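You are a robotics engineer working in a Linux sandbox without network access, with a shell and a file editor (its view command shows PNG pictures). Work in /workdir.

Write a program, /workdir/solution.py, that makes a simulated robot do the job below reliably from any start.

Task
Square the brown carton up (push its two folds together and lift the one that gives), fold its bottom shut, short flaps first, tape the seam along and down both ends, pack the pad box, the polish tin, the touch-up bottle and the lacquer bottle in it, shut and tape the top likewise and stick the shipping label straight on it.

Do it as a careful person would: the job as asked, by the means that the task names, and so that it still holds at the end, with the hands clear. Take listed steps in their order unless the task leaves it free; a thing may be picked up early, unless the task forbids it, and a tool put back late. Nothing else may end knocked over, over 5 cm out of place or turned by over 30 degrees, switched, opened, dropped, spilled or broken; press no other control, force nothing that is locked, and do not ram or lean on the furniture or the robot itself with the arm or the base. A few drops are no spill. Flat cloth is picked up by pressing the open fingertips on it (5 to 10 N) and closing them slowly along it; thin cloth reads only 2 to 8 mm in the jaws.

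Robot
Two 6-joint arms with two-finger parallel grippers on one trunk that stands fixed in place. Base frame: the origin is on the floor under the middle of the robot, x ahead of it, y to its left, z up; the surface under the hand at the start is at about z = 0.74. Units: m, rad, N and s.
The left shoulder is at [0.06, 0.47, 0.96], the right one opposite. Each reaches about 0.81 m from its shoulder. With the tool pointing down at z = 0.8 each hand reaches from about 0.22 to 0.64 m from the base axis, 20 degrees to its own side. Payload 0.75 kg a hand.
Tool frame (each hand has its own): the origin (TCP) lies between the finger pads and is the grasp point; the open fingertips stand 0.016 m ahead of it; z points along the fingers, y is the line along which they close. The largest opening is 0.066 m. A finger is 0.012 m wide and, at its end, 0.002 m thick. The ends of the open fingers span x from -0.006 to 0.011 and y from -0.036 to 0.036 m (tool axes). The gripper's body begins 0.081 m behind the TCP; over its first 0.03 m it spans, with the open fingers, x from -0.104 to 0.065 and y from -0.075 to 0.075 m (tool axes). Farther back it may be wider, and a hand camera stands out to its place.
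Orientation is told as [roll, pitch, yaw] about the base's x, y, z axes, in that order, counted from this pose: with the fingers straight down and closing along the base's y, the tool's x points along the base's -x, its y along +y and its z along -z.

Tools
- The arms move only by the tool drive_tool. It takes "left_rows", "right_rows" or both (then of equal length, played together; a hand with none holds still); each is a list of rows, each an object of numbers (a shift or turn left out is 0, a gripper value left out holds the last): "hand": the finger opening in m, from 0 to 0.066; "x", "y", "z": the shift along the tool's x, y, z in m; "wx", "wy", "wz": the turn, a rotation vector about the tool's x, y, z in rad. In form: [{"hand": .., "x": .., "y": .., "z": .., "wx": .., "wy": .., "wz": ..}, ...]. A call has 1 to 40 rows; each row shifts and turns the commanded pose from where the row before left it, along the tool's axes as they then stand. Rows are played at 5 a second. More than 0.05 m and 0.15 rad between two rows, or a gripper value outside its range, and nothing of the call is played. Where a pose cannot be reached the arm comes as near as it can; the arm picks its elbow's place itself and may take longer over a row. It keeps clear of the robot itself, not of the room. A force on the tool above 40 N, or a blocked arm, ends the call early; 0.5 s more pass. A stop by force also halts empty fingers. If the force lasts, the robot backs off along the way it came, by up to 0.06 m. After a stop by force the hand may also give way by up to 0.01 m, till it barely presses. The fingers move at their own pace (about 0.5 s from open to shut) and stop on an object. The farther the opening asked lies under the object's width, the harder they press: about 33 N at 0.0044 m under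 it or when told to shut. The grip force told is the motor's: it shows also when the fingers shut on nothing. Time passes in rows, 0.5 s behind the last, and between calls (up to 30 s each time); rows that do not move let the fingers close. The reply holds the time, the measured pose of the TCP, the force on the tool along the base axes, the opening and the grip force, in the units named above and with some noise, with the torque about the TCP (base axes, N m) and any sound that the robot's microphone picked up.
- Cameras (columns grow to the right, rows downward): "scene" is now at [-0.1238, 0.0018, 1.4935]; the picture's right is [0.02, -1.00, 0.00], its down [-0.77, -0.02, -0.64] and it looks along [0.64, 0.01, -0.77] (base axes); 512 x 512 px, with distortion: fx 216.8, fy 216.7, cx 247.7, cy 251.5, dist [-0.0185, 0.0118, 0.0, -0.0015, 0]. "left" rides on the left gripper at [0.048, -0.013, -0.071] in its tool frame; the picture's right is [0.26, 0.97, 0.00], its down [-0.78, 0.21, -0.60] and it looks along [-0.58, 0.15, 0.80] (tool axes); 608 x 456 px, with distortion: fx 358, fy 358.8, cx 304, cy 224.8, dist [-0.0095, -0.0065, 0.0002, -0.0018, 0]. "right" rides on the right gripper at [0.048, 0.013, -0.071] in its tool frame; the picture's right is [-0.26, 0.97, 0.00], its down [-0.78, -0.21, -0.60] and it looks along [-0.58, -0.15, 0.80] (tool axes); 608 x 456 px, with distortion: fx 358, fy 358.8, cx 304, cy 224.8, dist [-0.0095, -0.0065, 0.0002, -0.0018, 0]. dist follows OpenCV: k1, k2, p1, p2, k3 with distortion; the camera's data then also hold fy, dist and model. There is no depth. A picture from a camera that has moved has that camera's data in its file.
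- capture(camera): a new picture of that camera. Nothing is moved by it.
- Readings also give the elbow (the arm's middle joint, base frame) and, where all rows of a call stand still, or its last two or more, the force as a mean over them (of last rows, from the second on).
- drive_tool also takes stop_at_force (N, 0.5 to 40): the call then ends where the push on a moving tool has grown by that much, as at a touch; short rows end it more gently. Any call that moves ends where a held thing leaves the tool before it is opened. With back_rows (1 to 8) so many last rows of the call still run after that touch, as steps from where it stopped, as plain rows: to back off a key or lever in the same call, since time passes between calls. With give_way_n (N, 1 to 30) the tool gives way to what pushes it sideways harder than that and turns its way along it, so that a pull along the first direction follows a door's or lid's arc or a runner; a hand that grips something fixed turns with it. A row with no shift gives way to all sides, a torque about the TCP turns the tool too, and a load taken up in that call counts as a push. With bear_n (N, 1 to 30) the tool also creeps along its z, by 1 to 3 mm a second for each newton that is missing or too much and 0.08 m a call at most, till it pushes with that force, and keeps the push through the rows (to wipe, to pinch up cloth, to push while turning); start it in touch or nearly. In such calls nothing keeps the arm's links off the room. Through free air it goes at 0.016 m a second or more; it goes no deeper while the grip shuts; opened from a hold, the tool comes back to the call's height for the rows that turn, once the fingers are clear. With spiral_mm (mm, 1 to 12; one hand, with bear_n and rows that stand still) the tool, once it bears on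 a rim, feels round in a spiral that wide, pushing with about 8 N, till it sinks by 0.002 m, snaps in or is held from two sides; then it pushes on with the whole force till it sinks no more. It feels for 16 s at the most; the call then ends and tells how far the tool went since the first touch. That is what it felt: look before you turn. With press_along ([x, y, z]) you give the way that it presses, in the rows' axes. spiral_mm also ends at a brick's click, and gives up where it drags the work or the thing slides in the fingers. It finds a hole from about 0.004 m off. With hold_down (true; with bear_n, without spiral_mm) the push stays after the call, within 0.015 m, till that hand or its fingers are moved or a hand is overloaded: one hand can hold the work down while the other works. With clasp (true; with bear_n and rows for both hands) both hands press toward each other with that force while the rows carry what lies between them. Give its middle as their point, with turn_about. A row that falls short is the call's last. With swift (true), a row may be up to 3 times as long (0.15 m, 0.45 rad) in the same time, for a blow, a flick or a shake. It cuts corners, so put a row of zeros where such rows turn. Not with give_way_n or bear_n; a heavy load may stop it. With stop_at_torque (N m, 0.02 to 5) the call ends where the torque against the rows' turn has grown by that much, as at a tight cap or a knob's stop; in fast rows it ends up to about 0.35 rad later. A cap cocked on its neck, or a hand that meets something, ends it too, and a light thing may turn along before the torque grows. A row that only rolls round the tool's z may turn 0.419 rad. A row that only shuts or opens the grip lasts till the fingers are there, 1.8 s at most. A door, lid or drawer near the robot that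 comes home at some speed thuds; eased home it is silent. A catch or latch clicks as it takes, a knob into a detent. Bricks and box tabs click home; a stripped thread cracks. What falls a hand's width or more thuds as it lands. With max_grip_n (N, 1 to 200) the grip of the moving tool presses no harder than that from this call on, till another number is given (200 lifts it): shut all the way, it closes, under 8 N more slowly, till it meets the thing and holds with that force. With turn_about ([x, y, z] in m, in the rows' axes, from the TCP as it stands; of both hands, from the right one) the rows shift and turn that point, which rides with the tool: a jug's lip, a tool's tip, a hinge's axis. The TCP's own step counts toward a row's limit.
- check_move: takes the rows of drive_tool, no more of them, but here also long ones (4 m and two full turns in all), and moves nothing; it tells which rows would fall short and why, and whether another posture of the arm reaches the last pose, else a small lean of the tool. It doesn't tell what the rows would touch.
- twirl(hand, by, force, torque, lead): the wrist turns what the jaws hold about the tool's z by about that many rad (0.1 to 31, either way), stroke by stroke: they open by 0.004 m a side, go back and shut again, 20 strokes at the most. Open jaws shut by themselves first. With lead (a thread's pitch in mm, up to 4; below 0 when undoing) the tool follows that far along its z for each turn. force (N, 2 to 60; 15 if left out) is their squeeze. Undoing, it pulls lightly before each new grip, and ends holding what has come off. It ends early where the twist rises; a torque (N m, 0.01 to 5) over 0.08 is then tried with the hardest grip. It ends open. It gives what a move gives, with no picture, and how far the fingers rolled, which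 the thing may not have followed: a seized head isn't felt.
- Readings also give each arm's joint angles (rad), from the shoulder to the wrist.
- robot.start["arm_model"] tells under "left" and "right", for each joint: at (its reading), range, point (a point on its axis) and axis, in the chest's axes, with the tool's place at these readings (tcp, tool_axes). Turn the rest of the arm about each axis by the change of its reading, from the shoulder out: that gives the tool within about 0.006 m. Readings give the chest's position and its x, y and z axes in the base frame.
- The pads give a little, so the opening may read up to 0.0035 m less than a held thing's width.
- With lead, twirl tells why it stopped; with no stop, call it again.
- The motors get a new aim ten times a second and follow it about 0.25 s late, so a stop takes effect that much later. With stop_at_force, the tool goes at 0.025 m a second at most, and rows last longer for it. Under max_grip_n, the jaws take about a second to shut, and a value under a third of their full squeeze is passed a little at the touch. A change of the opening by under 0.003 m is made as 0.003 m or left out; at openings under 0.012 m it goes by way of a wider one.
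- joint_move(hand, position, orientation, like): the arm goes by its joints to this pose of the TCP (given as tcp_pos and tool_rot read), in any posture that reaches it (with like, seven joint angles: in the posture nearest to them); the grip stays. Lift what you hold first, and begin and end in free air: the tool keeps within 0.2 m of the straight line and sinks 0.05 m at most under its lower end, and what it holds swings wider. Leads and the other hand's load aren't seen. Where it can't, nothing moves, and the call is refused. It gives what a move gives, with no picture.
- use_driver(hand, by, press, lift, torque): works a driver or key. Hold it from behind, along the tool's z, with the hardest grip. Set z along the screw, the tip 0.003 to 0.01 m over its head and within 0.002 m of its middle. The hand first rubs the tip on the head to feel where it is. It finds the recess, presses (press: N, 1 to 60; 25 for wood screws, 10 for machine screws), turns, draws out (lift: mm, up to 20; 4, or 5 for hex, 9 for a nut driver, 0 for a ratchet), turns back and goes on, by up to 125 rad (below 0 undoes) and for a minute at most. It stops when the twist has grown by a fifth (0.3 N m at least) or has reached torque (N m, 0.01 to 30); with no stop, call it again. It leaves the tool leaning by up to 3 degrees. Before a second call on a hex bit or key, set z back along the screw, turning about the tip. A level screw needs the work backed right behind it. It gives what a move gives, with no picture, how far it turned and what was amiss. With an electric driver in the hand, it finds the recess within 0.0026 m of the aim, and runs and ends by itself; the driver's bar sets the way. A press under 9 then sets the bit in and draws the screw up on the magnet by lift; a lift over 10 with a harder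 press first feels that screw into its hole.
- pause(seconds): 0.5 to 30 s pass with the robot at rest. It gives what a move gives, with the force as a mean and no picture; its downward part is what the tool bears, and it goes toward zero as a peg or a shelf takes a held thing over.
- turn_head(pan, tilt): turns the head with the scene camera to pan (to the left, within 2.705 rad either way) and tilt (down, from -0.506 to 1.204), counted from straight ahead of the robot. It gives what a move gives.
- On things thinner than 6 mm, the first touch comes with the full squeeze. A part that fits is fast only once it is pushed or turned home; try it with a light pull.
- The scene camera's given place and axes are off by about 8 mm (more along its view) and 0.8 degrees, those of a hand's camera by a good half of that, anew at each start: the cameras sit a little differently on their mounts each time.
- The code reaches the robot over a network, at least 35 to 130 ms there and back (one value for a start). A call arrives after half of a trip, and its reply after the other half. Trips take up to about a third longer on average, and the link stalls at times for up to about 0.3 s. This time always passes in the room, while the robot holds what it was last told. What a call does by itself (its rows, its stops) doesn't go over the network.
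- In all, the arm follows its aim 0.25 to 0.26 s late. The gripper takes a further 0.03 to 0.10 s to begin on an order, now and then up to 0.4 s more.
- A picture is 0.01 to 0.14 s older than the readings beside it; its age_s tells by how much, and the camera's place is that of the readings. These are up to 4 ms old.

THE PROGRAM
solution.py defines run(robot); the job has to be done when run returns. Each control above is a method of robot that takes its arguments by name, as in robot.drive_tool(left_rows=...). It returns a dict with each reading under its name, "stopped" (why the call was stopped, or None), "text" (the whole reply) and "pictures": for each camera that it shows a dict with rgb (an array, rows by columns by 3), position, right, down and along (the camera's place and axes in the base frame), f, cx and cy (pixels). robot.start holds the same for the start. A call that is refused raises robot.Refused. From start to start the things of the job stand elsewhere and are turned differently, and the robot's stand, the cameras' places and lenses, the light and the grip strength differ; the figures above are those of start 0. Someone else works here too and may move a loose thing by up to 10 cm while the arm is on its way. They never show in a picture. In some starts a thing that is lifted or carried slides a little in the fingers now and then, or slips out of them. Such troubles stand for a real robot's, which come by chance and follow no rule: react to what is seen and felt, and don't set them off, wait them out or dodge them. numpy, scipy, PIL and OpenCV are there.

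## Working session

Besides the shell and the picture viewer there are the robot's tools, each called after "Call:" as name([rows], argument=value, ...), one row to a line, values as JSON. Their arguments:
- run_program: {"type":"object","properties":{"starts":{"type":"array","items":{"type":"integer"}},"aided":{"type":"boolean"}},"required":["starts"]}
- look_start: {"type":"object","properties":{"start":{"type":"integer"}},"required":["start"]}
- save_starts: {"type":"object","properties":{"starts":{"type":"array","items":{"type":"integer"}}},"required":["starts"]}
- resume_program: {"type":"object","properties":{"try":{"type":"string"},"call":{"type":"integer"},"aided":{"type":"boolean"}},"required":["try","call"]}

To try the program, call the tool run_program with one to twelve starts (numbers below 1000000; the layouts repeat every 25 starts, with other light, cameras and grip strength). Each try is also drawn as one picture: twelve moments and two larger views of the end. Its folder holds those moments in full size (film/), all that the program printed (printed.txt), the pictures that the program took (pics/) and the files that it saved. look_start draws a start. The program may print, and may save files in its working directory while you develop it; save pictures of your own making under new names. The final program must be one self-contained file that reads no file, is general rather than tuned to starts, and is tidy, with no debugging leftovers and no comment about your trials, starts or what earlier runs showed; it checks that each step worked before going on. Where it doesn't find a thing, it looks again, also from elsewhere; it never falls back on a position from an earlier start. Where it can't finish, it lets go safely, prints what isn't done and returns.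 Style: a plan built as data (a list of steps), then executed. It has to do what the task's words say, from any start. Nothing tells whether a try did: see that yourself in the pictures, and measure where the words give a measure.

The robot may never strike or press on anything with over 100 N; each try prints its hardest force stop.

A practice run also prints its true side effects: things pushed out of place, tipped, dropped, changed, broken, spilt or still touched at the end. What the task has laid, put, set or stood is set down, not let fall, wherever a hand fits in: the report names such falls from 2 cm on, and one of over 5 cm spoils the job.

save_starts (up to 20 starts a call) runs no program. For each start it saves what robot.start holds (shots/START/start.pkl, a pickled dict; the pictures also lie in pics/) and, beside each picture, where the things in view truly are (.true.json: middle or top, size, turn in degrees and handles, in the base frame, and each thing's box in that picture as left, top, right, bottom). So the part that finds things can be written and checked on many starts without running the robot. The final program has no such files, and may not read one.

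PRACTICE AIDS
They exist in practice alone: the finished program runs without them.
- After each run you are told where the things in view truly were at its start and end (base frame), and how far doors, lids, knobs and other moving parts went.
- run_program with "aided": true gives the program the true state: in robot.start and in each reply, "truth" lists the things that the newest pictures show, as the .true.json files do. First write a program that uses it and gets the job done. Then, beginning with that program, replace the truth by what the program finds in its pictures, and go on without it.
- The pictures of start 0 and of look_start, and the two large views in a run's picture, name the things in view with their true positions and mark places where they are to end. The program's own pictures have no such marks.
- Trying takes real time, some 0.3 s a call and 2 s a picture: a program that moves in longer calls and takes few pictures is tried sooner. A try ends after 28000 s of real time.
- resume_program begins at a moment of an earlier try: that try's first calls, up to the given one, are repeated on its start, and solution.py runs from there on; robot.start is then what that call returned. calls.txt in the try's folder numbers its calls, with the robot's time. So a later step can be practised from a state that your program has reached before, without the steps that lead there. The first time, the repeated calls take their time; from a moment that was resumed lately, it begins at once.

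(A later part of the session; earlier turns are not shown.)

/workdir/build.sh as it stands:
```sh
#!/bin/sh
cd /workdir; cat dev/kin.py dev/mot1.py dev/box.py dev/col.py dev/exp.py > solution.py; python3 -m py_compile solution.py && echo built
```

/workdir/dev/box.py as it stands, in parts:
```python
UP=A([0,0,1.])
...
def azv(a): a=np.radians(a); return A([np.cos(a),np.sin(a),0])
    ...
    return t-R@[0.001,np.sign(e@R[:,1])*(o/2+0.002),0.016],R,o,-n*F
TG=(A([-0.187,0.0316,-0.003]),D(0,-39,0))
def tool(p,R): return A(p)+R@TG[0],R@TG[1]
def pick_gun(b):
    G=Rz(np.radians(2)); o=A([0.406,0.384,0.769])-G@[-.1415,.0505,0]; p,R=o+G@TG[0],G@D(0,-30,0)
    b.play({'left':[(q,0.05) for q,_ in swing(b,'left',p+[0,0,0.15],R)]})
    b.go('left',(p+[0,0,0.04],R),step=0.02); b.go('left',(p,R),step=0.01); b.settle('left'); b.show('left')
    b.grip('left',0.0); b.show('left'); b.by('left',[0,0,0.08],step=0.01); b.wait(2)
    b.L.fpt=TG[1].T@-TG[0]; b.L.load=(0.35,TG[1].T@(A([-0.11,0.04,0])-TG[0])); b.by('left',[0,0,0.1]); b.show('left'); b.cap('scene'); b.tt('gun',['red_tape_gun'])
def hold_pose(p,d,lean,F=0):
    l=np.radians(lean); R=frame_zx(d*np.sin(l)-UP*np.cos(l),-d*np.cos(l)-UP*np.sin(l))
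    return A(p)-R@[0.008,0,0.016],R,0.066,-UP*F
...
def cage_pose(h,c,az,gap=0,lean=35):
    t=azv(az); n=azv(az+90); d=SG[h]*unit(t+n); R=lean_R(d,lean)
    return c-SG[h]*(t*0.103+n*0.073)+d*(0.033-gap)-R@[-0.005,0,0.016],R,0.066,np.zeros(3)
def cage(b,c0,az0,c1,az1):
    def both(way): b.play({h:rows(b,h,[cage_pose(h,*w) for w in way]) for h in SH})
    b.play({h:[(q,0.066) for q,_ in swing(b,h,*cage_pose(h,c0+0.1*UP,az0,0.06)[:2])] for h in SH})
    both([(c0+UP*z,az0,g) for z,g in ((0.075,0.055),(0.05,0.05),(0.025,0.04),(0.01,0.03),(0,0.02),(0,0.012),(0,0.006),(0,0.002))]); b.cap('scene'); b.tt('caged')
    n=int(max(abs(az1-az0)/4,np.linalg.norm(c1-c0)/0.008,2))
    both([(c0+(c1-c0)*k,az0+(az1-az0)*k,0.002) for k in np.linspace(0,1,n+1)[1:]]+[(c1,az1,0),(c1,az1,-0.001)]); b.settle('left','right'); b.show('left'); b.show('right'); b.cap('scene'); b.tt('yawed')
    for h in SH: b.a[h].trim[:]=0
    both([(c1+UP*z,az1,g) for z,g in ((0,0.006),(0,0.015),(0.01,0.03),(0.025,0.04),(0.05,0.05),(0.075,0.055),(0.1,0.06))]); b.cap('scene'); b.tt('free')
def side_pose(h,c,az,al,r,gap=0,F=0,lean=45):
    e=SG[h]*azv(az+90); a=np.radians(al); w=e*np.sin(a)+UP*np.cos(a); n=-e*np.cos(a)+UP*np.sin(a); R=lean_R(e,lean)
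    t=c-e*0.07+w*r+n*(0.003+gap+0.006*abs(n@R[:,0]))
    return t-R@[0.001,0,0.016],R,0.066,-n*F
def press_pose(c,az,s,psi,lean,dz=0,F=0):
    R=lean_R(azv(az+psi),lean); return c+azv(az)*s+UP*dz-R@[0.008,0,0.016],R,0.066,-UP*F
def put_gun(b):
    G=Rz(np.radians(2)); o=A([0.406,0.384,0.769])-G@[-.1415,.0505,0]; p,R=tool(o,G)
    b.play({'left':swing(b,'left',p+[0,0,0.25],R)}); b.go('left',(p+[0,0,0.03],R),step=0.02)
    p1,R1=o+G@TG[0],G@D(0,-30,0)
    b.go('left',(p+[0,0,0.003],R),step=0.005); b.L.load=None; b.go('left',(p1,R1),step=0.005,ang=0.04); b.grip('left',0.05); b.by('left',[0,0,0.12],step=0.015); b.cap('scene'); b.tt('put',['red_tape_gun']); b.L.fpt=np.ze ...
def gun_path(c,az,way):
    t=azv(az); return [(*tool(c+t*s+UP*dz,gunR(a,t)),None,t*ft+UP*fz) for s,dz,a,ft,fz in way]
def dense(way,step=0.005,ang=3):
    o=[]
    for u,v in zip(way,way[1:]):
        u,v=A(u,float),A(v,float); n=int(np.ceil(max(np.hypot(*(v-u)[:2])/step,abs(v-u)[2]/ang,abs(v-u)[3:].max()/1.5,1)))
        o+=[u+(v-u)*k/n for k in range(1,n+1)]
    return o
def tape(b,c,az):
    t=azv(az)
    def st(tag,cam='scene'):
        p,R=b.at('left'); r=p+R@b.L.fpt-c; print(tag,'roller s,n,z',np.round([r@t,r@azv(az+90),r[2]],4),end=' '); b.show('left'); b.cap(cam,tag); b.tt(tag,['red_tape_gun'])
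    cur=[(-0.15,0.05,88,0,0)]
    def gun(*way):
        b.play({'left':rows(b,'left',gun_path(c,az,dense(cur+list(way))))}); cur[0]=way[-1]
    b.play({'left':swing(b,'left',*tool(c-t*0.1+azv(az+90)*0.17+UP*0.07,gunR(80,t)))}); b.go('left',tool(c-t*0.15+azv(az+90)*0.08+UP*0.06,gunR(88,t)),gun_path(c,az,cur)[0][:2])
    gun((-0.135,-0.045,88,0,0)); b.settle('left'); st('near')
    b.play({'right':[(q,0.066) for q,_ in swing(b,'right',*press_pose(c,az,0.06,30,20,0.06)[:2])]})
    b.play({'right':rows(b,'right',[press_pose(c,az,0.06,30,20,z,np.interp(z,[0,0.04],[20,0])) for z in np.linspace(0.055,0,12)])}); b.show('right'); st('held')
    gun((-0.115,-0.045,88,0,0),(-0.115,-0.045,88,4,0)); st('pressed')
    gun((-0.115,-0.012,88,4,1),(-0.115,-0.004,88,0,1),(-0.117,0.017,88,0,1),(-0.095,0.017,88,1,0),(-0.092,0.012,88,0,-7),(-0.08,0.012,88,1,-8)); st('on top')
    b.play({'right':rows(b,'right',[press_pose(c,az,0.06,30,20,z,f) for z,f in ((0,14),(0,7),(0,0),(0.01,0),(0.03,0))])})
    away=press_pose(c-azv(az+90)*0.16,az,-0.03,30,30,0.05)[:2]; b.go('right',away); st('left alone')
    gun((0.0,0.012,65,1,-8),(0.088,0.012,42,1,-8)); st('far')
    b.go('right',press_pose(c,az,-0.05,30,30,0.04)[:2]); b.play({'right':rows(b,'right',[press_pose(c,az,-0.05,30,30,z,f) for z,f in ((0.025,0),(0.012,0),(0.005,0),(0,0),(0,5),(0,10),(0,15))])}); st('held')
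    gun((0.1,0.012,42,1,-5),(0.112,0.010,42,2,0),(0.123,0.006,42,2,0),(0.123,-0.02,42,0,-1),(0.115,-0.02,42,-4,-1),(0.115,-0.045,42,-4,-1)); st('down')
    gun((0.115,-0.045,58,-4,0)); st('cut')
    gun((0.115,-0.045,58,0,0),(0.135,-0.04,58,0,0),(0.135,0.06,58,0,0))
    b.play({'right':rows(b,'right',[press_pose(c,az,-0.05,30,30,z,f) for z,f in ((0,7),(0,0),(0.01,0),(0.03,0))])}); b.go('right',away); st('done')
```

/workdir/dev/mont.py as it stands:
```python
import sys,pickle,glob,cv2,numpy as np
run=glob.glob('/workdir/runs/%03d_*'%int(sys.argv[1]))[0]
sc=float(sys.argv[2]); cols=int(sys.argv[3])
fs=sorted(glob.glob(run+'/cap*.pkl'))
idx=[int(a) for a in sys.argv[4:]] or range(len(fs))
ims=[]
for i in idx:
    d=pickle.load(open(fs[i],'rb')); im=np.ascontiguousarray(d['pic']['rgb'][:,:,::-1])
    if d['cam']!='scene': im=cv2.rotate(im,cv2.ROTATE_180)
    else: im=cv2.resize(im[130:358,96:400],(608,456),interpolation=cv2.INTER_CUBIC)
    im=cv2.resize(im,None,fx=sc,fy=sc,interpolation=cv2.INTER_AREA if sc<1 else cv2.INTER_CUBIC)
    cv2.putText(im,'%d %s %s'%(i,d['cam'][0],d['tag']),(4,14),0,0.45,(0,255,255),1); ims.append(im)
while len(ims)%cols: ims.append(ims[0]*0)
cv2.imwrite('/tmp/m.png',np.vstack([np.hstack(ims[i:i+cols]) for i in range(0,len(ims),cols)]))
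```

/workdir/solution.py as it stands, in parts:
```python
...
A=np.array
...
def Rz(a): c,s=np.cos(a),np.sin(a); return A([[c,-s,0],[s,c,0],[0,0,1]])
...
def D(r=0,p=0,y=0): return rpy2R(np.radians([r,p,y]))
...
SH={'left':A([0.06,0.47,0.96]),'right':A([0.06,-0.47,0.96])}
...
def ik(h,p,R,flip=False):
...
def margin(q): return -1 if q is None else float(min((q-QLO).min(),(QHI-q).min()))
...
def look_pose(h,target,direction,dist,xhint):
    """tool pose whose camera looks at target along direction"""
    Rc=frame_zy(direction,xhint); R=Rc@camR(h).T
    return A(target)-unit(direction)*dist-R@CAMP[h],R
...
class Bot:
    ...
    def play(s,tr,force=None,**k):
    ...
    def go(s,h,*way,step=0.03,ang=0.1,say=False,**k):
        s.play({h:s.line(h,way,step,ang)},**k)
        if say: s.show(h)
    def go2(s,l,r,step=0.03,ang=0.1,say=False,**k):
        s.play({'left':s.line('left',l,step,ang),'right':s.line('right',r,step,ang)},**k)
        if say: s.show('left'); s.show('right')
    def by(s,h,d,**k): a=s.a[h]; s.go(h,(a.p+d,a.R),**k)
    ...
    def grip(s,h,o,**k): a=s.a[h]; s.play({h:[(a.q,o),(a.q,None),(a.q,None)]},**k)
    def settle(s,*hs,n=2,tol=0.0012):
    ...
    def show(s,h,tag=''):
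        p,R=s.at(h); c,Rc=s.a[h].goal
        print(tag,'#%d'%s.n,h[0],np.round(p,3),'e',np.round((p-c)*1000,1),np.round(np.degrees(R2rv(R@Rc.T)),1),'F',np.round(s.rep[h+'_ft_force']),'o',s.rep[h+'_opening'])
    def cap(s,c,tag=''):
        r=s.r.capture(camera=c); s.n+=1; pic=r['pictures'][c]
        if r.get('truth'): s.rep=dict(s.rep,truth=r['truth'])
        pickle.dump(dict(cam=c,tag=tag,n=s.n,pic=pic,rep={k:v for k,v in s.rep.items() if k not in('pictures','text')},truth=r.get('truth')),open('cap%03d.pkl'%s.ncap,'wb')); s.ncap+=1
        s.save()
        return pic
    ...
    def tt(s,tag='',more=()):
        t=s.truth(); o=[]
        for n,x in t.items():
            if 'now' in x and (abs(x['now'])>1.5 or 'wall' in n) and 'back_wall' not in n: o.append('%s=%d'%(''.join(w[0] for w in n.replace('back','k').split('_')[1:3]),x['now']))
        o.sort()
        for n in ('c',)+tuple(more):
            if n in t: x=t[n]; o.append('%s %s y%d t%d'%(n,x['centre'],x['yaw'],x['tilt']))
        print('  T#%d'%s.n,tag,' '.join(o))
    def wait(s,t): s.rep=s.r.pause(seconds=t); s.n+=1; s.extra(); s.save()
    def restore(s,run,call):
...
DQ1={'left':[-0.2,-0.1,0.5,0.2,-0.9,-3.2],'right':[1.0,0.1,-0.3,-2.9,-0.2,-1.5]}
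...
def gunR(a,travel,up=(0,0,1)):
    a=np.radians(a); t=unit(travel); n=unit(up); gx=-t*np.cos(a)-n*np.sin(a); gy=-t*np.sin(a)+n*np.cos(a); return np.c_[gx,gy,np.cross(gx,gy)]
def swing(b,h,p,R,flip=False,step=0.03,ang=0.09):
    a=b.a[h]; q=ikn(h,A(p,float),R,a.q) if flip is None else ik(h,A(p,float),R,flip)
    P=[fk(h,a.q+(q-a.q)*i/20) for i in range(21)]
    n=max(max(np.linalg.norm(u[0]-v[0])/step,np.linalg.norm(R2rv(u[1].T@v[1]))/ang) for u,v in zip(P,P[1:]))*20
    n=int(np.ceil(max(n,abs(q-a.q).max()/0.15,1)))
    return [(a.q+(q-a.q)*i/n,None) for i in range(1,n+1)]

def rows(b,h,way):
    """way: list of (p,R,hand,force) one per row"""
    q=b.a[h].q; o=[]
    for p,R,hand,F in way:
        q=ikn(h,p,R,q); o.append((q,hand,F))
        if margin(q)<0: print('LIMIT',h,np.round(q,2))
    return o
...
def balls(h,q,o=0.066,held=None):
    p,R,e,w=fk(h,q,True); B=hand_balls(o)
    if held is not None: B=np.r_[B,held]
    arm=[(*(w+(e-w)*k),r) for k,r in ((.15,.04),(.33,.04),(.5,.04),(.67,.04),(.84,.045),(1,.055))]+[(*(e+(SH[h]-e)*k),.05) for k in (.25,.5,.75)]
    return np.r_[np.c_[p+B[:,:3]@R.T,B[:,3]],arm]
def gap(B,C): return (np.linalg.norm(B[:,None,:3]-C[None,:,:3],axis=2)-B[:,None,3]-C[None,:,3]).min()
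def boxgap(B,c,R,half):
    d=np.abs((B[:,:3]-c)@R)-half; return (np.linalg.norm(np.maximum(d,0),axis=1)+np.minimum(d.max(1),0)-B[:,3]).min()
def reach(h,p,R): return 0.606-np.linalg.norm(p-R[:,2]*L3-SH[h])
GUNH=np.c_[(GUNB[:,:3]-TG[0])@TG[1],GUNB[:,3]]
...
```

Call:
resume_program(try="051_start1", call=128, aided=true)

```text
start 1: the program ran to its end; ended at 424 s after 22 calls; force stops 0; side effects: parcel gun is still touched; picture: runs/052_start1/film.png
truly, at the start (base frame, m): brown carton middle [0.363, 0.145, 0.742], turned -90.0 degrees; pad box middle [0.604, 0.056, 0.754], turned 46.0 degrees; brown carton inside top [0.318, 0.145, 0.813], turned -90.0 degrees; polish tin middle [0.437, -0.235, 0.753], turned 12.0 degrees; touch-up bottle middle [0.598, -0.302, 0.777], turned -30.0 degrees; lacquer bottle middle [0.612, -0.198, 0.777], turned -174.0 degrees; shipping label middle [0.576, 0.24, 0.815], turned -90.0 degrees; brown carton back wall middle [0.363, 0.005, 0.751], turned to 178.0 degrees (shut 90.0, open 0.0); brown carton back bottom flap middle [0.277, 0.005, 0.751], turned to 0.0 degrees (shut 90.0, open 0.0); brown carton left bottom flap middle [0.28, 0.175, 0.748], turned to 0.0 degrees (shut 90.0, open 0.0); brown carton back top flap middle [0.449, 0.005, 0.751], turned to 0.0 degrees (shut 90.0, open 0.0); brown carton left wall middle [0.363, 0.175, 0.748], turned to 2.0 degrees (shut 90.0, open 0.0); brown carton front bottom flap middle [0.277, 0.145, 0.742], turned to 0.0 degrees (shut 90.0, open 0.0); brown carton left top flap middle [0.445, 0.175, 0.748], turned to 0.0 degrees (shut 90.0, open 0.0); brown carton front top flap middle [0.449, 0.145, 0.742], turned to 0.0 degrees (shut 90.0, open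 0.0); red tape gun middle [0.406, 0.384, 0.769], turned 2.0 degrees
truly, at the end (base frame, m): brown carton middle [0.306, 0.084, 0.861], turned -150.0 degrees; pad box middle [0.604, 0.056, 0.754], turned 46.0 degrees; brown carton inside top [0.342, 0.021, 0.906], turned -150.0 degrees; polish tin middle [0.437, -0.235, 0.753], turned 12.0 degrees; touch-up bottle middle [0.598, -0.302, 0.777], turned -30.0 degrees; lacquer bottle middle [0.612, -0.198, 0.777], turned -174.0 degrees; shipping label middle [0.576, 0.24, 0.815], turned -90.0 degrees; red tape gun middle [0.401, 0.382, 0.894], turned 2.0 degrees; brown carton back bottom flap middle [0.363, -0.017, 0.934], turned to 52.7 degrees (shut 90.0, open 0.0); brown carton back wall middle [0.377, -0.041, 0.861], turned to 90.6 degrees (shut 90.0, open 0.0); brown carton right bottom flap middle [0.284, -0.012, 0.91], turned to 87.3 degrees (shut 90.0, open 0.0); brown carton left bottom flap middle [0.399, 0.054, 0.91], turned to 87.3 degrees (shut 90.0, open 0.0); brown carton front bottom flap middle [0.32, 0.059, 0.934], turned to 52.7 degrees (shut 90.0, open 0.0); brown carton right wall middle [0.253, -0.03, 0.861], turned to 89.4 degrees (shut 90.0, open 0.0); brown carton back top flap middle [0.377, -0.041, 0.775], turned to 0.4 degrees (shut 90.0, open 0.0); brown carton right top flap middle [0.253, -0.03, 0.779], turned to -0.0 degrees (shut 90.0, open 0.0)
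truly, parts that move: brown carton back wall turns from 90 (shut) to 0 (open) degrees: 178 at the start, 87.4 to 178 on the way, 90.6 at the end; brown carton back bottom flap turns from 90 (shut) to 0 (open) degrees: 0 at the start, 0 to 90.3 on the way, 52.7 at the end; brown carton left bottom flap turns from 90 (shut) to 0 (open) degrees: 0 at the start, 0 to 90 on the way, 87.3 at the end; brown carton back top flap turns from 90 (shut) to 0 (open) degrees: 0 at the start, 0 to 1.7 on the way, 0.4 at the end; brown carton left wall turns from 90 (shut) to 0 (open) degrees: 2 at the start, 2 to 92.6 on the way, 89.4 at the end; brown carton front bottom flap turns from 90 (shut) to 0 (open) degrees: 0 at the start, -0.6 to 90.3 on the way, 52.7 at the end; brown carton left top flap turns from 90 (shut) to 0 (open) degrees: 0 at the start, 0 to 0 on the way, 0 at the end; brown carton front top flap turns from 90 (shut) to 0 (open) degrees: 0 at the start, 0 to 1.6 on the way, 1.6 at the end
 #134 l [0.362 0.362 0.767] e [ 0.8 -1.7  0.8] [-0.1 -0.1  0. ] F [ 8. -2. -8.] o 0.0499
 #137 l [0.36  0.362 0.767] e [-0.7 -1.5  0.9] [-0.1 -0.3  0.3] F [ 6. -2. -0.] o 0.0221
 #138 l [0.36  0.364 0.806] e [-1.1  0.  -0.2] [0.3 0.7 0.1] F [  0.  -0. -13.] o 0.0221
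  T#139 lift fb=52 ft=1 kb=52 lb=87 rb=87 rw=89 c [0.306, 0.084, 0.861] y-150 t90 red_tape_gun [0.407, 0.381, 0.799] y2 t12
 #140 l [0.359 0.364 0.844] e [-1.9  0.2 -2. ] [0.3 0.7 0.3] F [  1.   0. -12.] o 0.0221
  T#141 lift fb=52 ft=1 kb=52 lb=87 rb=87 rw=89 c [0.306, 0.084, 0.861] y-150 t90 red_tape_gun [0.406, 0.382, 0.827] y2 t24
 #142 l [0.359 0.364 0.883] e [-1.9  0.3 -2.6] [0.2 0.7 0. ] F [  1.  -2. -12.] o 0.0221
  T#143 lift fb=52 ft=1 kb=52 lb=87 rb=87 rw=89 c [0.306, 0.084, 0.861] y-150 t90 red_tape_gun [0.402, 0.382, 0.855] y2 t39
 #144 l [0.359 0.364 0.923] e [-2.3  0.7 -3. ] [0.4 1.1 0. ] F [  4.  -1. -12.] o 0.0218
  T#145 lift fb=52 kb=52 lb=87 rb=87 rw=89 c [0.306, 0.084, 0.861] y-150 t90 red_tape_gun [0.4, 0.382, 0.893] y2 t43
 #146 l [0.359 0.364 0.924] e [-1.9  0.5 -2. ] [0.3 1.  0.1] F [  3.  -2. -11.] o 0.0218
  T#147 wait fb=52 kb=52 lb=87 rb=87 rw=89 c [0.306, 0.084, 0.861] y-150 t90 red_tape_gun [0.401, 0.382, 0.894] y2 t43
 #148 l [0.359 0.364 0.924] e [-1.7  0.4 -1.7] [0.3 0.9 0.2] F [  4.  -1. -10.] o 0.0216
  T#149 firm fb=52 kb=52 lb=87 rb=87 rw=89 c [0.306, 0.084, 0.861] y-150 t90 red_tape_gun [0.401, 0.382, 0.894] y2 t43
```

```bash
cd /workdir; python3 dev/mont.py 52 0.6 4
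```

```text
(no output)
```

View /tmp/m.png

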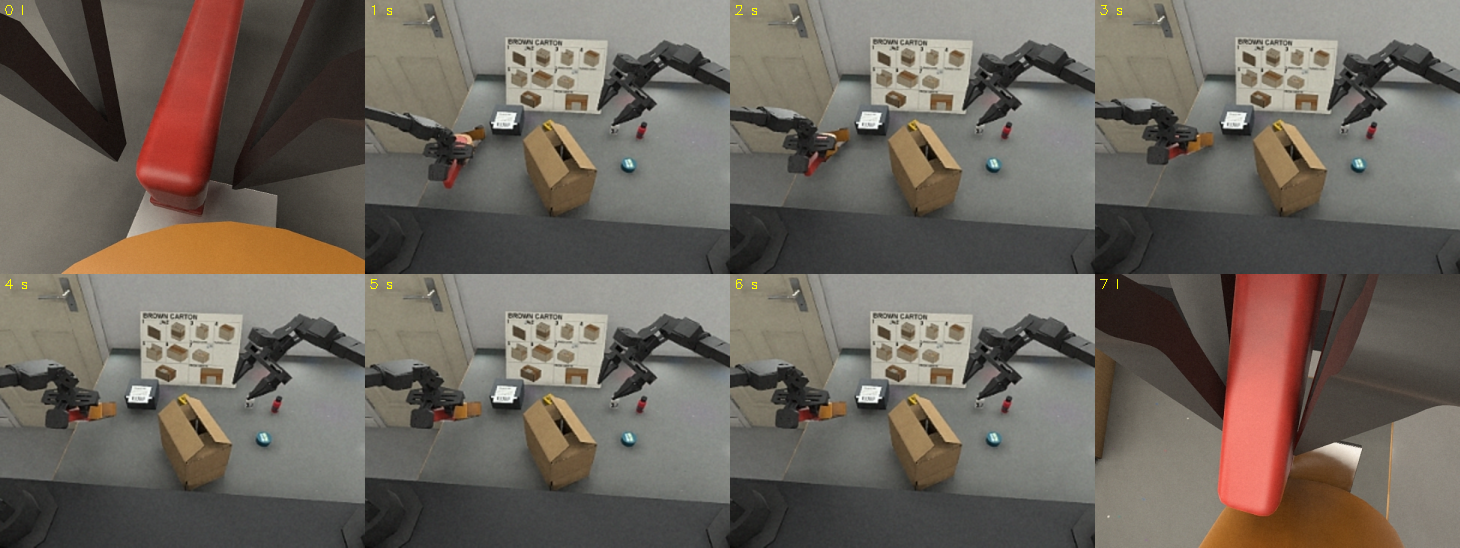

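```bash
cd /workdir
python3 - <<'E'
s=open('/workdir/dev/box.py').read()
s=s.replace("TG=(A([-0.187,0.0316,-0.003]),D(0,-39,0))","TG=(A([-0.193,0.033,-0.007]),D(0,-52,0)@Rz(np.pi))")
open('/workdir/dev/box.py','w').write(s)
E
./build.sh; cat > /tmp/t4.py <<'E'
exec(open('solution.py').read())
import itertools
def scan(top,az,cx,cy,a0):
    c=A([cx,cy,top]); Q=[]; rl=1; G=[]
    W=dense([(-.135,-.045,a0,0,0),(-.115,-.045,a0,0,0),(-.117,0.017,a0,0,0),(-.08,.012,a0,0,0),(0,.012,65,0,0),(.09,.012,43,0,0),(.123,.006,43,0,0),(.123,-.02,43,0,0),(.115,-.045,43,0,0),(.115,-.045,56,0,0),(.135,.03,56,0,0)],0.02,8)
    for w,(p,R,_,_) in zip(W,gun_path(c,az,W)):
        q=ik('left',p,R); rl=min(rl,reach('left',p,R))
        if q is None: return 'reach %.3f'%rl
        Q.append(q)
        if w[0]<-0.079: G.append(balls('left',q,0.022,GUNH))
    G=np.vstack(G); best=(-1,)
    for s,psi,lam in itertools.product((0.02,0.04,0.06,0.07),(15,30),(10,20,30)):
        p,R=press_pose(c,az,s,psi,lam)[:2]; q=ik('right',p,R)
        if q is None or margin(q)<0.05: continue
        r=reach('right',p+0.055*UP,R); g=gap(balls('right',q),G); sc=min(r,g)
        if sc>best[0]: best=(sc,s,psi,lam,'r%.3f g%.3f'%(r,g))
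    Q=np.unwrap(A(Q),axis=0); return 'r%.3f q5>%.2f q6 %.1f..%.1f %s'%(rl,Q[:,4].min(),Q[:,5].min(),Q[:,5].max(),best[1:])
for a0 in (88,100):
 for az in (25,30,35,40):
  for cx,cy in ((0.34,0.0),(0.34,0.04)):
    print(a0,az,cx,cy,scan(0.9145,az,cx,cy,a0),'|',scan(0.847,az,cx,cy,a0))
E
python3 /tmp/t4.py
```

```text
built
88 25 0.34 0.0 reach -0.010 | reach -0.008
88 25 0.34 0.04 reach -0.006 | r0.004 q5>0.60 q6 -0.7..0.3 (0.07, 30, 30, 'r0.051 g0.026')
88 30 0.34 0.0 reach -0.001 | r0.020 q5>0.70 q6 -0.7..0.5 (0.07, 30, 30, 'r0.080 g0.021')
88 30 0.34 0.04 r0.010 q5>0.85 q6 -0.6..0.4 (0.07, 30, 30, 'r0.028 g0.021') | r0.032 q5>0.64 q6 -0.7..0.5 (0.07, 30, 30, 'r0.048 g0.022')
88 35 0.34 0.0 r0.023 q5>0.96 q6 -0.5..0.5 (0.07, 30, 30, 'r0.056 g0.015') | r0.050 q5>0.76 q6 -0.7..0.6 (0.07, 30, 30, 'r0.077 g0.017')
88 35 0.34 0.04 r0.035 q5>0.89 q6 -0.6..0.5 (0.07, 30, 30, 'r0.025 g0.017') | r0.061 q5>0.69 q6 -0.7..0.6 (0.07, 30, 30, 'r0.045 g0.018')
88 40 0.34 0.0 r0.027 q5>0.98 q6 -0.5..0.6 (0.07, 30, 30, 'r0.053 g0.012') | r0.062 q5>0.77 q6 -0.7..0.7 (0.07, 30, 30, 'r0.073 g0.013')
88 40 0.34 0.04 r0.059 q5>0.94 q6 -0.6..0.6 (0.07, 30, 30, 'r0.022 g0.013') | r0.090 q5>0.74 q6 -0.8..0.7 (0.07, 30, 30, 'r0.041 g0.014')
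100 25 0.34 0.0 reach -0.010 | reach -0.008
100 25 0.34 0.04 reach -0.006 | r0.004 q5>0.71 q6 -0.7..0.6 (0.07, 30, 30, 'r0.051 g0.052')
100 30 0.34 0.0 reach -0.001 | r0.020 q5>0.83 q6 -0.7..0.6 (0.07, 30, 30, 'r0.080 g0.043')
100 30 0.34 0.04 r0.010 q5>0.97 q6 -0.6..0.6 (0.06, 30, 30, 'r0.037 g0.040') | r0.032 q5>0.78 q6 -0.7..0.7 (0.07, 30, 30, 'r0.048 g0.044')
100 35 0.34 0.0 r0.019 q5>1.03 q6 -0.5..0.6 (0.07, 30, 30, 'r0.056 g0.030') | r0.050 q5>0.81 q6 -0.7..0.7 (0.07, 30, 30, 'r0.077 g0.034')
100 35 0.34 0.04 r0.035 q5>0.99 q6 -0.6..0.6 (0.06, 30, 30, 'r0.034 g0.031') | r0.061 q5>0.77 q6 -0.7..0.8 (0.07, 30, 30, 'r0.045 g0.036')
100 40 0.34 0.0 r0.002 q5>0.99 q6 -0.5..0.6 (0.07, 30, 30, 'r0.053 g0.021') | r0.033 q5>0.77 q6 -0.7..0.7 (0.07, 30, 30, 'r0.073 g0.018')
100 40 0.34 0.04 r0.035 q5>0.97 q6 -0.6..0.7 (0.07, 30, 30, 'r0.022 g0.023') | r0.069 q5>0.76 q6 -0.8..0.8 (0.07, 30, 30, 'r0.041 g0.027')
```

```bash
cd /workdir; python3 - <<'E'
s=open('/workdir/dev/box.py').read()
i=s.index('def pick_gun'); j=s.index('def hold_pose')
s=s[:i]+'''GG=A([-0.187,0.0316,-0.003])
def gun1():
    G=Rz(np.radians(2)); o=A([0.406,0.384,0.769])-G@[-.1415,.0505,0]; return o+G@GG,G@D(0,-10,0)@Rz(np.pi)
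def pick_gun(b):
    p,R=gun1()
    b.play({'left':[(q,0.05) for q,_ in swing(b,'left',p+[0,0,0.22],R)]})
    b.go('left',(p+[0,0,0.04],R),step=0.02); b.go('left',(p,R),step=0.01); b.settle('left')
    b.grip('left',0.0,max_grip_n=12); b.wait(1); b.L.trim[:]=0; b.by('left',[0,0,0.16],step=0.008); b.wait(1); b.grip('left',0.0,max_grip_n=200)
    b.L.fpt=TG[1].T@-TG[0]; b.L.load=(0.35,TG[1].T@(A([-0.11,0.04,0])-TG[0])); b.by('left',[0,0,0.12]); b.show('left'); b.cap('scene'); b.tt('gun',['red_tape_gun'])
def put_gun(b):
    p,R=gun1()
    b.play({'left':swing(b,'left',p+[0,0,0.3],R)}); b.go('left',(p+[0,0,0.145],R),step=0.02); b.L.load=None; b.L.fpt=np.zeros(3)
    b.grip('left',0.0,max_grip_n=12); b.go('left',(p+[0,0,0.002],R),step=0.008); b.show('left'); b.cap('scene'); b.tt('put',['red_tape_gun']); b.grip('left',0.05,max_grip_n=200); b.by('left',[0,0,0.15],step=0.015); b.cap('scene'); b.tt('put',['red_tape_gun'])
def long_flaps(b,c,az):
    def both(way): b.play({h:rows(b,h,[side_pose(h,c,az,*w) for w in way]) for h in SH})
    b.play({h:swing(b,h,*side_pose(h,c,az,0,0.07,0.05)[:2]) for h in SH})
    both([(0,0.055,0.03),(0,0.045,0.015),(0,0.045,0.006),(0,0.045,0.002)]); b.settle('left','right')
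    both([(a,0.045,0,min(7,a*0.4)) for a in np.linspace(0,90,25)[1:]]); b.cap('scene'); b.tt('long'); b.wait(8)
    both([(a,0.045,0,np.interp(a,[45,90],[0,7])) for a in np.linspace(90,30,13)[1:]]+[(30,0.055,0.02),(30,0.07,0.05)]); b.cap('scene'); b.tt('rest')
    for h in SH: b.a[h].trim[:]=0
'''+s[j:]
i=s.index('def put_gun',s.index('def press_pose')); j=s.index('def gun_path'); s=s[:i]+s[j:]
i=s.index('def tape'); t=s[i:].replace(',88,',',100,').replace('gunR(88','gunR(100').replace('(-0.15,0.05,100','(-0.15,0.03,100').replace('0.06,30,20','0.06,30,30').replace('(0.135,0.06,58','(0.135,0.03,58').replace(',42,',',43,')
s=s[:i]+t
s=s.replace("d*(0.033-gap)","d*(0.031-gap)")
open('/workdir/dev/box.py','w').write(s)
E
cat > dev/exp.py <<'E'
def run(robot):
    b=Bot(robot,DQ1); b.restore('046',98)
    c=A([.342,.03,.9115]); az=36
    cage(b,A([.3215,.08,.893]),90,c-0.0185*UP,az); long_flaps(b,c,az)
    b.go2([(b.L.p+[0,0.06,0.05],b.L.R)],[(b.Rt.p+[0,-0.05,0.0],b.Rt.R)])
    pick_gun(b); c=c+0.003*UP
    tape(b,c,az)
    b.play({'right':swing(b,'right',*look_pose('right',c-azv(az)*0.1-0.02*UP,[1,1.2,-1.2],0.2,[1,1,1]))}); b.cap('right')
    put_gun(b)
E
./build.sh; cat > /tmp/t5.py <<'E'
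exec(open('solution.py').read())
c=A([.342,.03,.9145]); az=36; t=azv(az)
for p,R in [(gun1()[0]+0.28*UP,gun1()[1]),tool(c-t*0.1+azv(az+90)*0.17+UP*0.07,gunR(80,t)),tool(c-t*0.15+azv(az+90)*0.08+UP*0.06,gunR(100,t))]+[w[:2] for w in gun_path(c,az,[(-0.15,0.03,100,0,0),(-0.135,-0.045,100,0,0),(-.08,.012,100,0,0),(0,.012,65,0,0),(0.088,0.012,42,1,-8),(0.123,-0.02,42,0,-1),(0.135,0.03,58,0,0)])]:
    print(np.round(p,3),np.round(ik('left',p,R),2),round(reach('left',p,R),3))
q0=ik('left',gun1()[0]+0.28*UP,gun1()[1]); q1=ik('left',*tool(c-t*0.1+azv(az+90)*0.17+UP*0.07,gunR(80,t)))
for k in np.linspace(0,1,6):
    B=balls('left',q0+(q1-q0)*k,0.022,GUNH); print(k,boxgap(B,c-UP*0.065,Rz(np.radians(az)),A([.103,.073,.11])).round(3),(B[:,2]-B[:,3]).min().round(3))
q0=ik('left',gun1()[0]+0.3*UP,gun1()[1]); q1=ik('left',*gun_path(c,az,[(0.135,0.03,58,0,0)])[0][:2])
for k in np.linspace(0,1,6):
    B=balls('left',q0+(q1-q0)*k,0.022,GUNH); print(k,boxgap(B,c-UP*0.087,Rz(np.radians(az)),A([.103,.073,.087])).round(3),(B[:,2]-B[:,3]).min().round(3))
E
python3 /tmp/t5.py
```

```text
built
[0.361 0.364 1.046] [ 0.38 -0.24  1.88 -0.07  1.33 -2.71] 0.203
[0.166 0.104 1.18 ] [ 1.35 -0.31  1.64 -0.13  1.14  0.48] 0.151
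[ 0.124 -0.038  1.159] [ 1.64  0.26  1.04 -0.53  1.41  0.61] 0.053
[ 0.171 -0.103  1.129] [ 1.54  0.54  0.7  -0.48  1.41  0.49] 0.019
[ 0.183 -0.094  1.054] [ 1.51  0.44  1.13 -0.52  1.12  0.63] 0.064
[ 0.228 -0.061  1.111] [ 1.41  0.34  1.08 -0.44  1.19  0.46] 0.059
[0.388 0.055 1.115] [ 0.73  0.19  1.33  0.55  1.05 -0.2 ] 0.095
[0.515 0.147 1.08 ] [ 0.31  0.52  1.06  1.01  1.41 -0.42] 0.056
[0.544 0.168 1.048] [ 0.26  0.62  1.    1.02  1.44 -0.48] 0.048
[0.515 0.147 1.126] [ 0.37  0.47  0.91  0.77  1.42 -0.36] 0.038
0.0 0.191 0.894
0.2 0.152 0.929
0.4 0.112 0.948
0.6000000000000001 0.068 0.951
0.8 0.054 0.95
1.0 0.069 0.966
0.0 0.203 0.914
0.2 0.19 0.921
0.4 0.161 0.912
0.6000000000000001 0.102 0.9
0.8 0.071 0.901
1.0 0.026 0.927
```

Call:
resume_program(try="046_start1", call=98, aided=true)

```text
start 1: the program ran to its end; ended at 500 s after 69 calls; force stops 0; side effects: none; picture: runs/053_start1/film.png
truly, at the start (base frame, m): brown carton middle [0.363, 0.145, 0.742], turned -90.0 degrees; pad box middle [0.604, 0.056, 0.754], turned 46.0 degrees; brown carton inside top [0.318, 0.145, 0.813], turned -90.0 degrees; polish tin middle [0.437, -0.235, 0.753], turned 12.0 degrees; touch-up bottle middle [0.598, -0.302, 0.777], turned -30.0 degrees; lacquer bottle middle [0.612, -0.198, 0.777], turned -174.0 degrees; shipping label middle [0.576, 0.24, 0.815], turned -90.0 degrees; brown carton back wall middle [0.363, 0.005, 0.751], turned to 178.0 degrees (shut 90.0, open 0.0); brown carton back bottom flap middle [0.277, 0.005, 0.751], turned to 0.0 degrees (shut 90.0, open 0.0); brown carton left bottom flap middle [0.28, 0.175, 0.748], turned to 0.0 degrees (shut 90.0, open 0.0); brown carton back top flap middle [0.449,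 0.005, 0.751], turned to 0.0 degrees (shut 90.0, open 0.0); brown carton left wall middle [0.363, 0.175, 0.748], turned to 2.0 degrees (shut 90.0, open 0.0); brown carton front bottom flap middle [0.277, 0.145, 0.742], turned to 0.0 degrees (shut 90.0, open 0.0); brown carton left top flap middle [0.445, 0.175, 0.748], turned to 0.0 degrees (shut 90.0, open 0.0); brown carton front top flap middle [0.449, 0.145, 0.742], turned to 0.0 degrees (shut 90.0, open 0.0); red tape gun middle [0.406, 0.384, 0.769], turned 2.0 degrees
truly, at the end (base frame, m): brown carton middle [0.296, 0.089, 0.861], turned -144.0 degrees; pad box middle [0.604, 0.056, 0.754], turned 46.0 degrees; brown carton inside top [0.339, 0.031, 0.906], turned -144.0 degrees; touch-up bottle middle [0.598, -0.302, 0.777], turned -30.0 degrees; lacquer bottle middle [0.612, -0.198, 0.777], turned -174.0 degrees; shipping label middle [0.576, 0.24, 0.815], turned -90.0 degrees; brown carton right wall middle [0.255, -0.03, 0.861], turned to 88.5 degrees (shut 90.0, open 0.0); brown carton right bottom flap middle [0.284, -0.009, 0.908], turned to 90.0 degrees (shut 90.0, open 0.0); red tape gun middle [0.408, 0.379, 0.769], turned 4.0 degrees; brown carton back bottom flap middle [0.357, 0.0, 0.912], turned to 90.3 degrees (shut 90.0, open 0.0); brown carton right top flap middle [0.255, -0.029, 0.779], turned to -0.0 degrees (shut 90.0, open 0.0); brown carton front bottom flap middle [0.317, 0.061, 0.912], turned to 90.3 degrees (shut 90.0, open 0.0); brown carton back wall middle [0.378, -0.029, 0.861], turned to 91.5 degrees (shut 90.0, open 0.0); brown carton left bottom flap middle [0.39, 0.07, 0.908], turned to 90.0 degrees (shut 90.0, open 0.0); brown carton back top flap middle [0.378, -0.029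, 0.775], turned to 0.2 degrees (shut 90.0, open 0.0); brown carton front top flap middle [0.297, 0.089, 0.775], turned to 1.8 degrees (shut 90.0, open 0.0)
truly, parts that move: brown carton back wall turns from 90 (shut) to 0 (open) degrees: 178 at the start, 87.4 to 178 on the way, 91.5 at the end; brown carton back bottom flap turns from 90 (shut) to 0 (open) degrees: 0 at the start, 0 to 90.3 on the way, 90.3 at the end; brown carton left bottom flap turns from 90 (shut) to 0 (open) degrees: 0 at the start, 0 to 90 on the way, 90 at the end; brown carton back top flap turns from 90 (shut) to 0 (open) degrees: 0 at the start, 0 to 3.1 on the way, 0.2 at the end; brown carton left wall turns from 90 (shut) to 0 (open) degrees: 2 at the start, 2 to 92.6 on the way, 88.5 at the end; brown carton front bottom flap turns from 90 (shut) to 0 (open) degrees: 0 at the start, -0.6 to 90.3 on the way, 90.3 at the end; brown carton left top flap turns from 90 (shut) to 0 (open) degrees: 0 at the start, 0 to 0 on the way, 0 at the end; brown carton front top flap turns from 90 (shut) to 0 (open) degrees: 0 at the start, -1.4 to 2.2 on the way, 1.8 at the end
.054] e [-0.5  1.2  0.4] [-0.1  0.4  0. ] F [ -2. -18.  -4.] o 0.0216
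  T#139 pressed fb=90 kb=90 lb=90 lw=88 rb=90 rw=88 c [0.296, 0.088, 0.861] y-144 t90 red_tape_gun [0.184, -0.08, 0.999] y43 t89
   > 140 heard: rip, rip
on top roller s,n,z [-0.0822  0.0031  0.0129]  #140 l [ 0.227 -0.059  1.113] e [-1.2  2.6  1.9] [-0.6  0.6  0.6] F [  2. -18.   8.] o 0.0216
  T#141 on top fb=90 kb=90 lb=90 lw=88 rb=90 rw=88 c [0.296, 0.088, 0.861] y-144 t90 red_tape_gun [0.211, -0.059, 1.058] y42 t89
   > 142 heard: rip
left alone roller s,n,z [-0.0815  0.0037  0.0129]  #143 l [ 0.227 -0.058  1.113] e [-1.   3.1  1.8] [-0.5  0.6  0.6] F [  2. -15.   5.] o 0.0216
  T#144 left alone fb=90 ft=2 kb=90 lb=90 lw=88 rb=90 rw=88 c [0.296, 0.089, 0.861] y-144 t90 red_tape_gun [0.212, -0.058, 1.057] y43 t89
   > 145 heard: rip, rip, rip, rip, rip
far roller s,n,z [0.094  0.0013 0.0104]  #145 l [0.514 0.149 1.083] e [0.6 3.4 1.1] [ 0.6 -1.2  0.3] F [-15.   4.  -2.] o 0.0216
  T#146 far fb=90 kb=90 lb=90 lw=88 rb=90 rw=88 c [0.296, 0.088, 0.861] y-144 t90 red_tape_gun [0.466, 0.125, 1.06] y-145 t90
held roller s,n,z [0.0946 0.0011 0.0104]  #148 l [0.514 0.149 1.083] e [1.1 3.5 1.2] [ 0.5 -1.3  0.2] F [-12.   2.  -2.] o 0.0216
  T#149 held fb=90 ft=2 kb=90 lb=90 lw=88 rb=90 rw=88 c [0.296, 0.089, 0.861] y-144 t90 red_tape_gun [0.466, 0.125, 1.06] y-145 t90
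down roller s,n,z [ 0.1102  0.0003 -0.0384]  #150 l [0.53  0.159 1.033] e [-5.1 -2.9  7.5] [ 0.  -0.5 -0.2] F [9. 1. 0.] o 0.0218
  T#151 down fb=90 ft=1 kb=90 lb=90 lw=88 rb=90 rw=88 c [0.296, 0.089, 0.861] y-144 t90 red_tape_gun [0.482, 0.135, 1.008] y-145 t90
   > 152 heard: snap
cut roller s,n,z [ 0.1123 -0.0019 -0.0391]  #152 l [0.498 0.134 1.056] e [-1.6 -1.2  5.6] [-0.6 -0.2 -0.1] F [21. -4. -1.] o 0.0218
  T#153 cut fb=90 ft=1 kb=90 lb=90 lw=88 rb=90 rw=88 c [0.296, 0.089, 0.861] y-144 t90 red_tape_gun [0.457, 0.116, 1.02] y-146 t90
done roller s,n,z [ 0.1369 -0.0016  0.0357]  #156 l [0.516 0.148 1.132] e [1.1 1.1 6. ] [-0.3 -0.4  0.3] F [-16.   7. -12.] o 0.0218
  T#157 done fb=90 ft=1 kb=90 lb=90 lw=88 rb=90 rw=88 c [0.296, 0.089, 0.861] y-144 t90 red_tape_gun [0.475, 0.129, 1.095] y-146 t89
 #163 l [0.36  0.364 0.772] e [-0.8  0.1  3.5] [-0.1 -0.6  0.7] F [ 2. -1.  3.] o 0.0221
  T#164 put fb=90 ft=1 kb=90 lb=90 rb=90 rw=88 c [0.296, 0.089, 0.861] y-144 t90 red_tape_gun [0.408, 0.382, 0.773] y2 t2
  T#167 put fb=90 ft=1 kb=90 lb=90 rb=90 rw=88 c [0.296, 0.089, 0.861] y-144 t90 red_tape_gun [0.408, 0.379, 0.769] y4 t0
```

```bash
cd /workdir; head -12 runs/053_start1/printed.txt | cut -c1-200; python3 dev/mont.py 53 0.6 4 4 5 6 7 8 9 10 11 12 13 14 15 16 17 18
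```

```text
  T#101 caged lb=85 lw=91 rb=83 rw=91 c [0.258, 0.086, 0.861] y-97 t90
 #104 l [0.378 0.13  0.902] e [-1.9 -1.  -1. ] [ 0.1  0.3 -0.3] F [2. 1. 6.] o 0.066
 #104 r [ 0.303 -0.07   0.905] e [-1.6  1.2  1.6] [ 0.1 -0.1  0.3] F [ 5.  7. -6.] o 0.066
  T#105 yawed lb=85 lw=92 rb=83 rw=92 c [0.295, 0.087, 0.861] y-144 t90
  T#107 free lb=85 lw=92 rb=83 rw=92 c [0.294, 0.087, 0.861] y-145 t90
  T#113 long fb=90 kb=89 lb=89 lw=89 rb=89 rw=89 c [0.299, 0.085, 0.861] y-144 t90
  T#116 rest fb=52 kb=52 lb=88 lw=88 rb=88 rw=88 c [0.297, 0.088, 0.861] y-144 t90
 #128 l [0.36  0.365 1.043] e [-1.5  1.6 -2.7] [0.  0.1 0.3] F [  2.  -1. -10.] o 0.0216
  T#129 gun fb=52 kb=52 lb=88 lw=88 rb=88 rw=88 c [0.297, 0.088, 0.861] y-144 t90 red_tape_gun [0.403, 0.383, 1.017] y2 t41
near roller s,n,z [-0.1354  0.001  -0.0458]  #133 l [ 0.184 -0.093  1.053] e [ 0.   1.  -0.4] [-0.1  0.3  0.1] F [  2. -22.   0.] o 0.0216
  T#134 near fb=52 kb=52 lb=88 lw=88 rb=88 rw=88 c [0.297, 0.088, 0.861] y-144 t90 red_tape_gun [0.169, -0.092, 0.998] y42 t89
 #136 r [0.386 0.064 0.934] e [-4.1 -0.   1.4] [-0.3  0.4  0.5] F [ 6.  9. 24.] o 0.065
```

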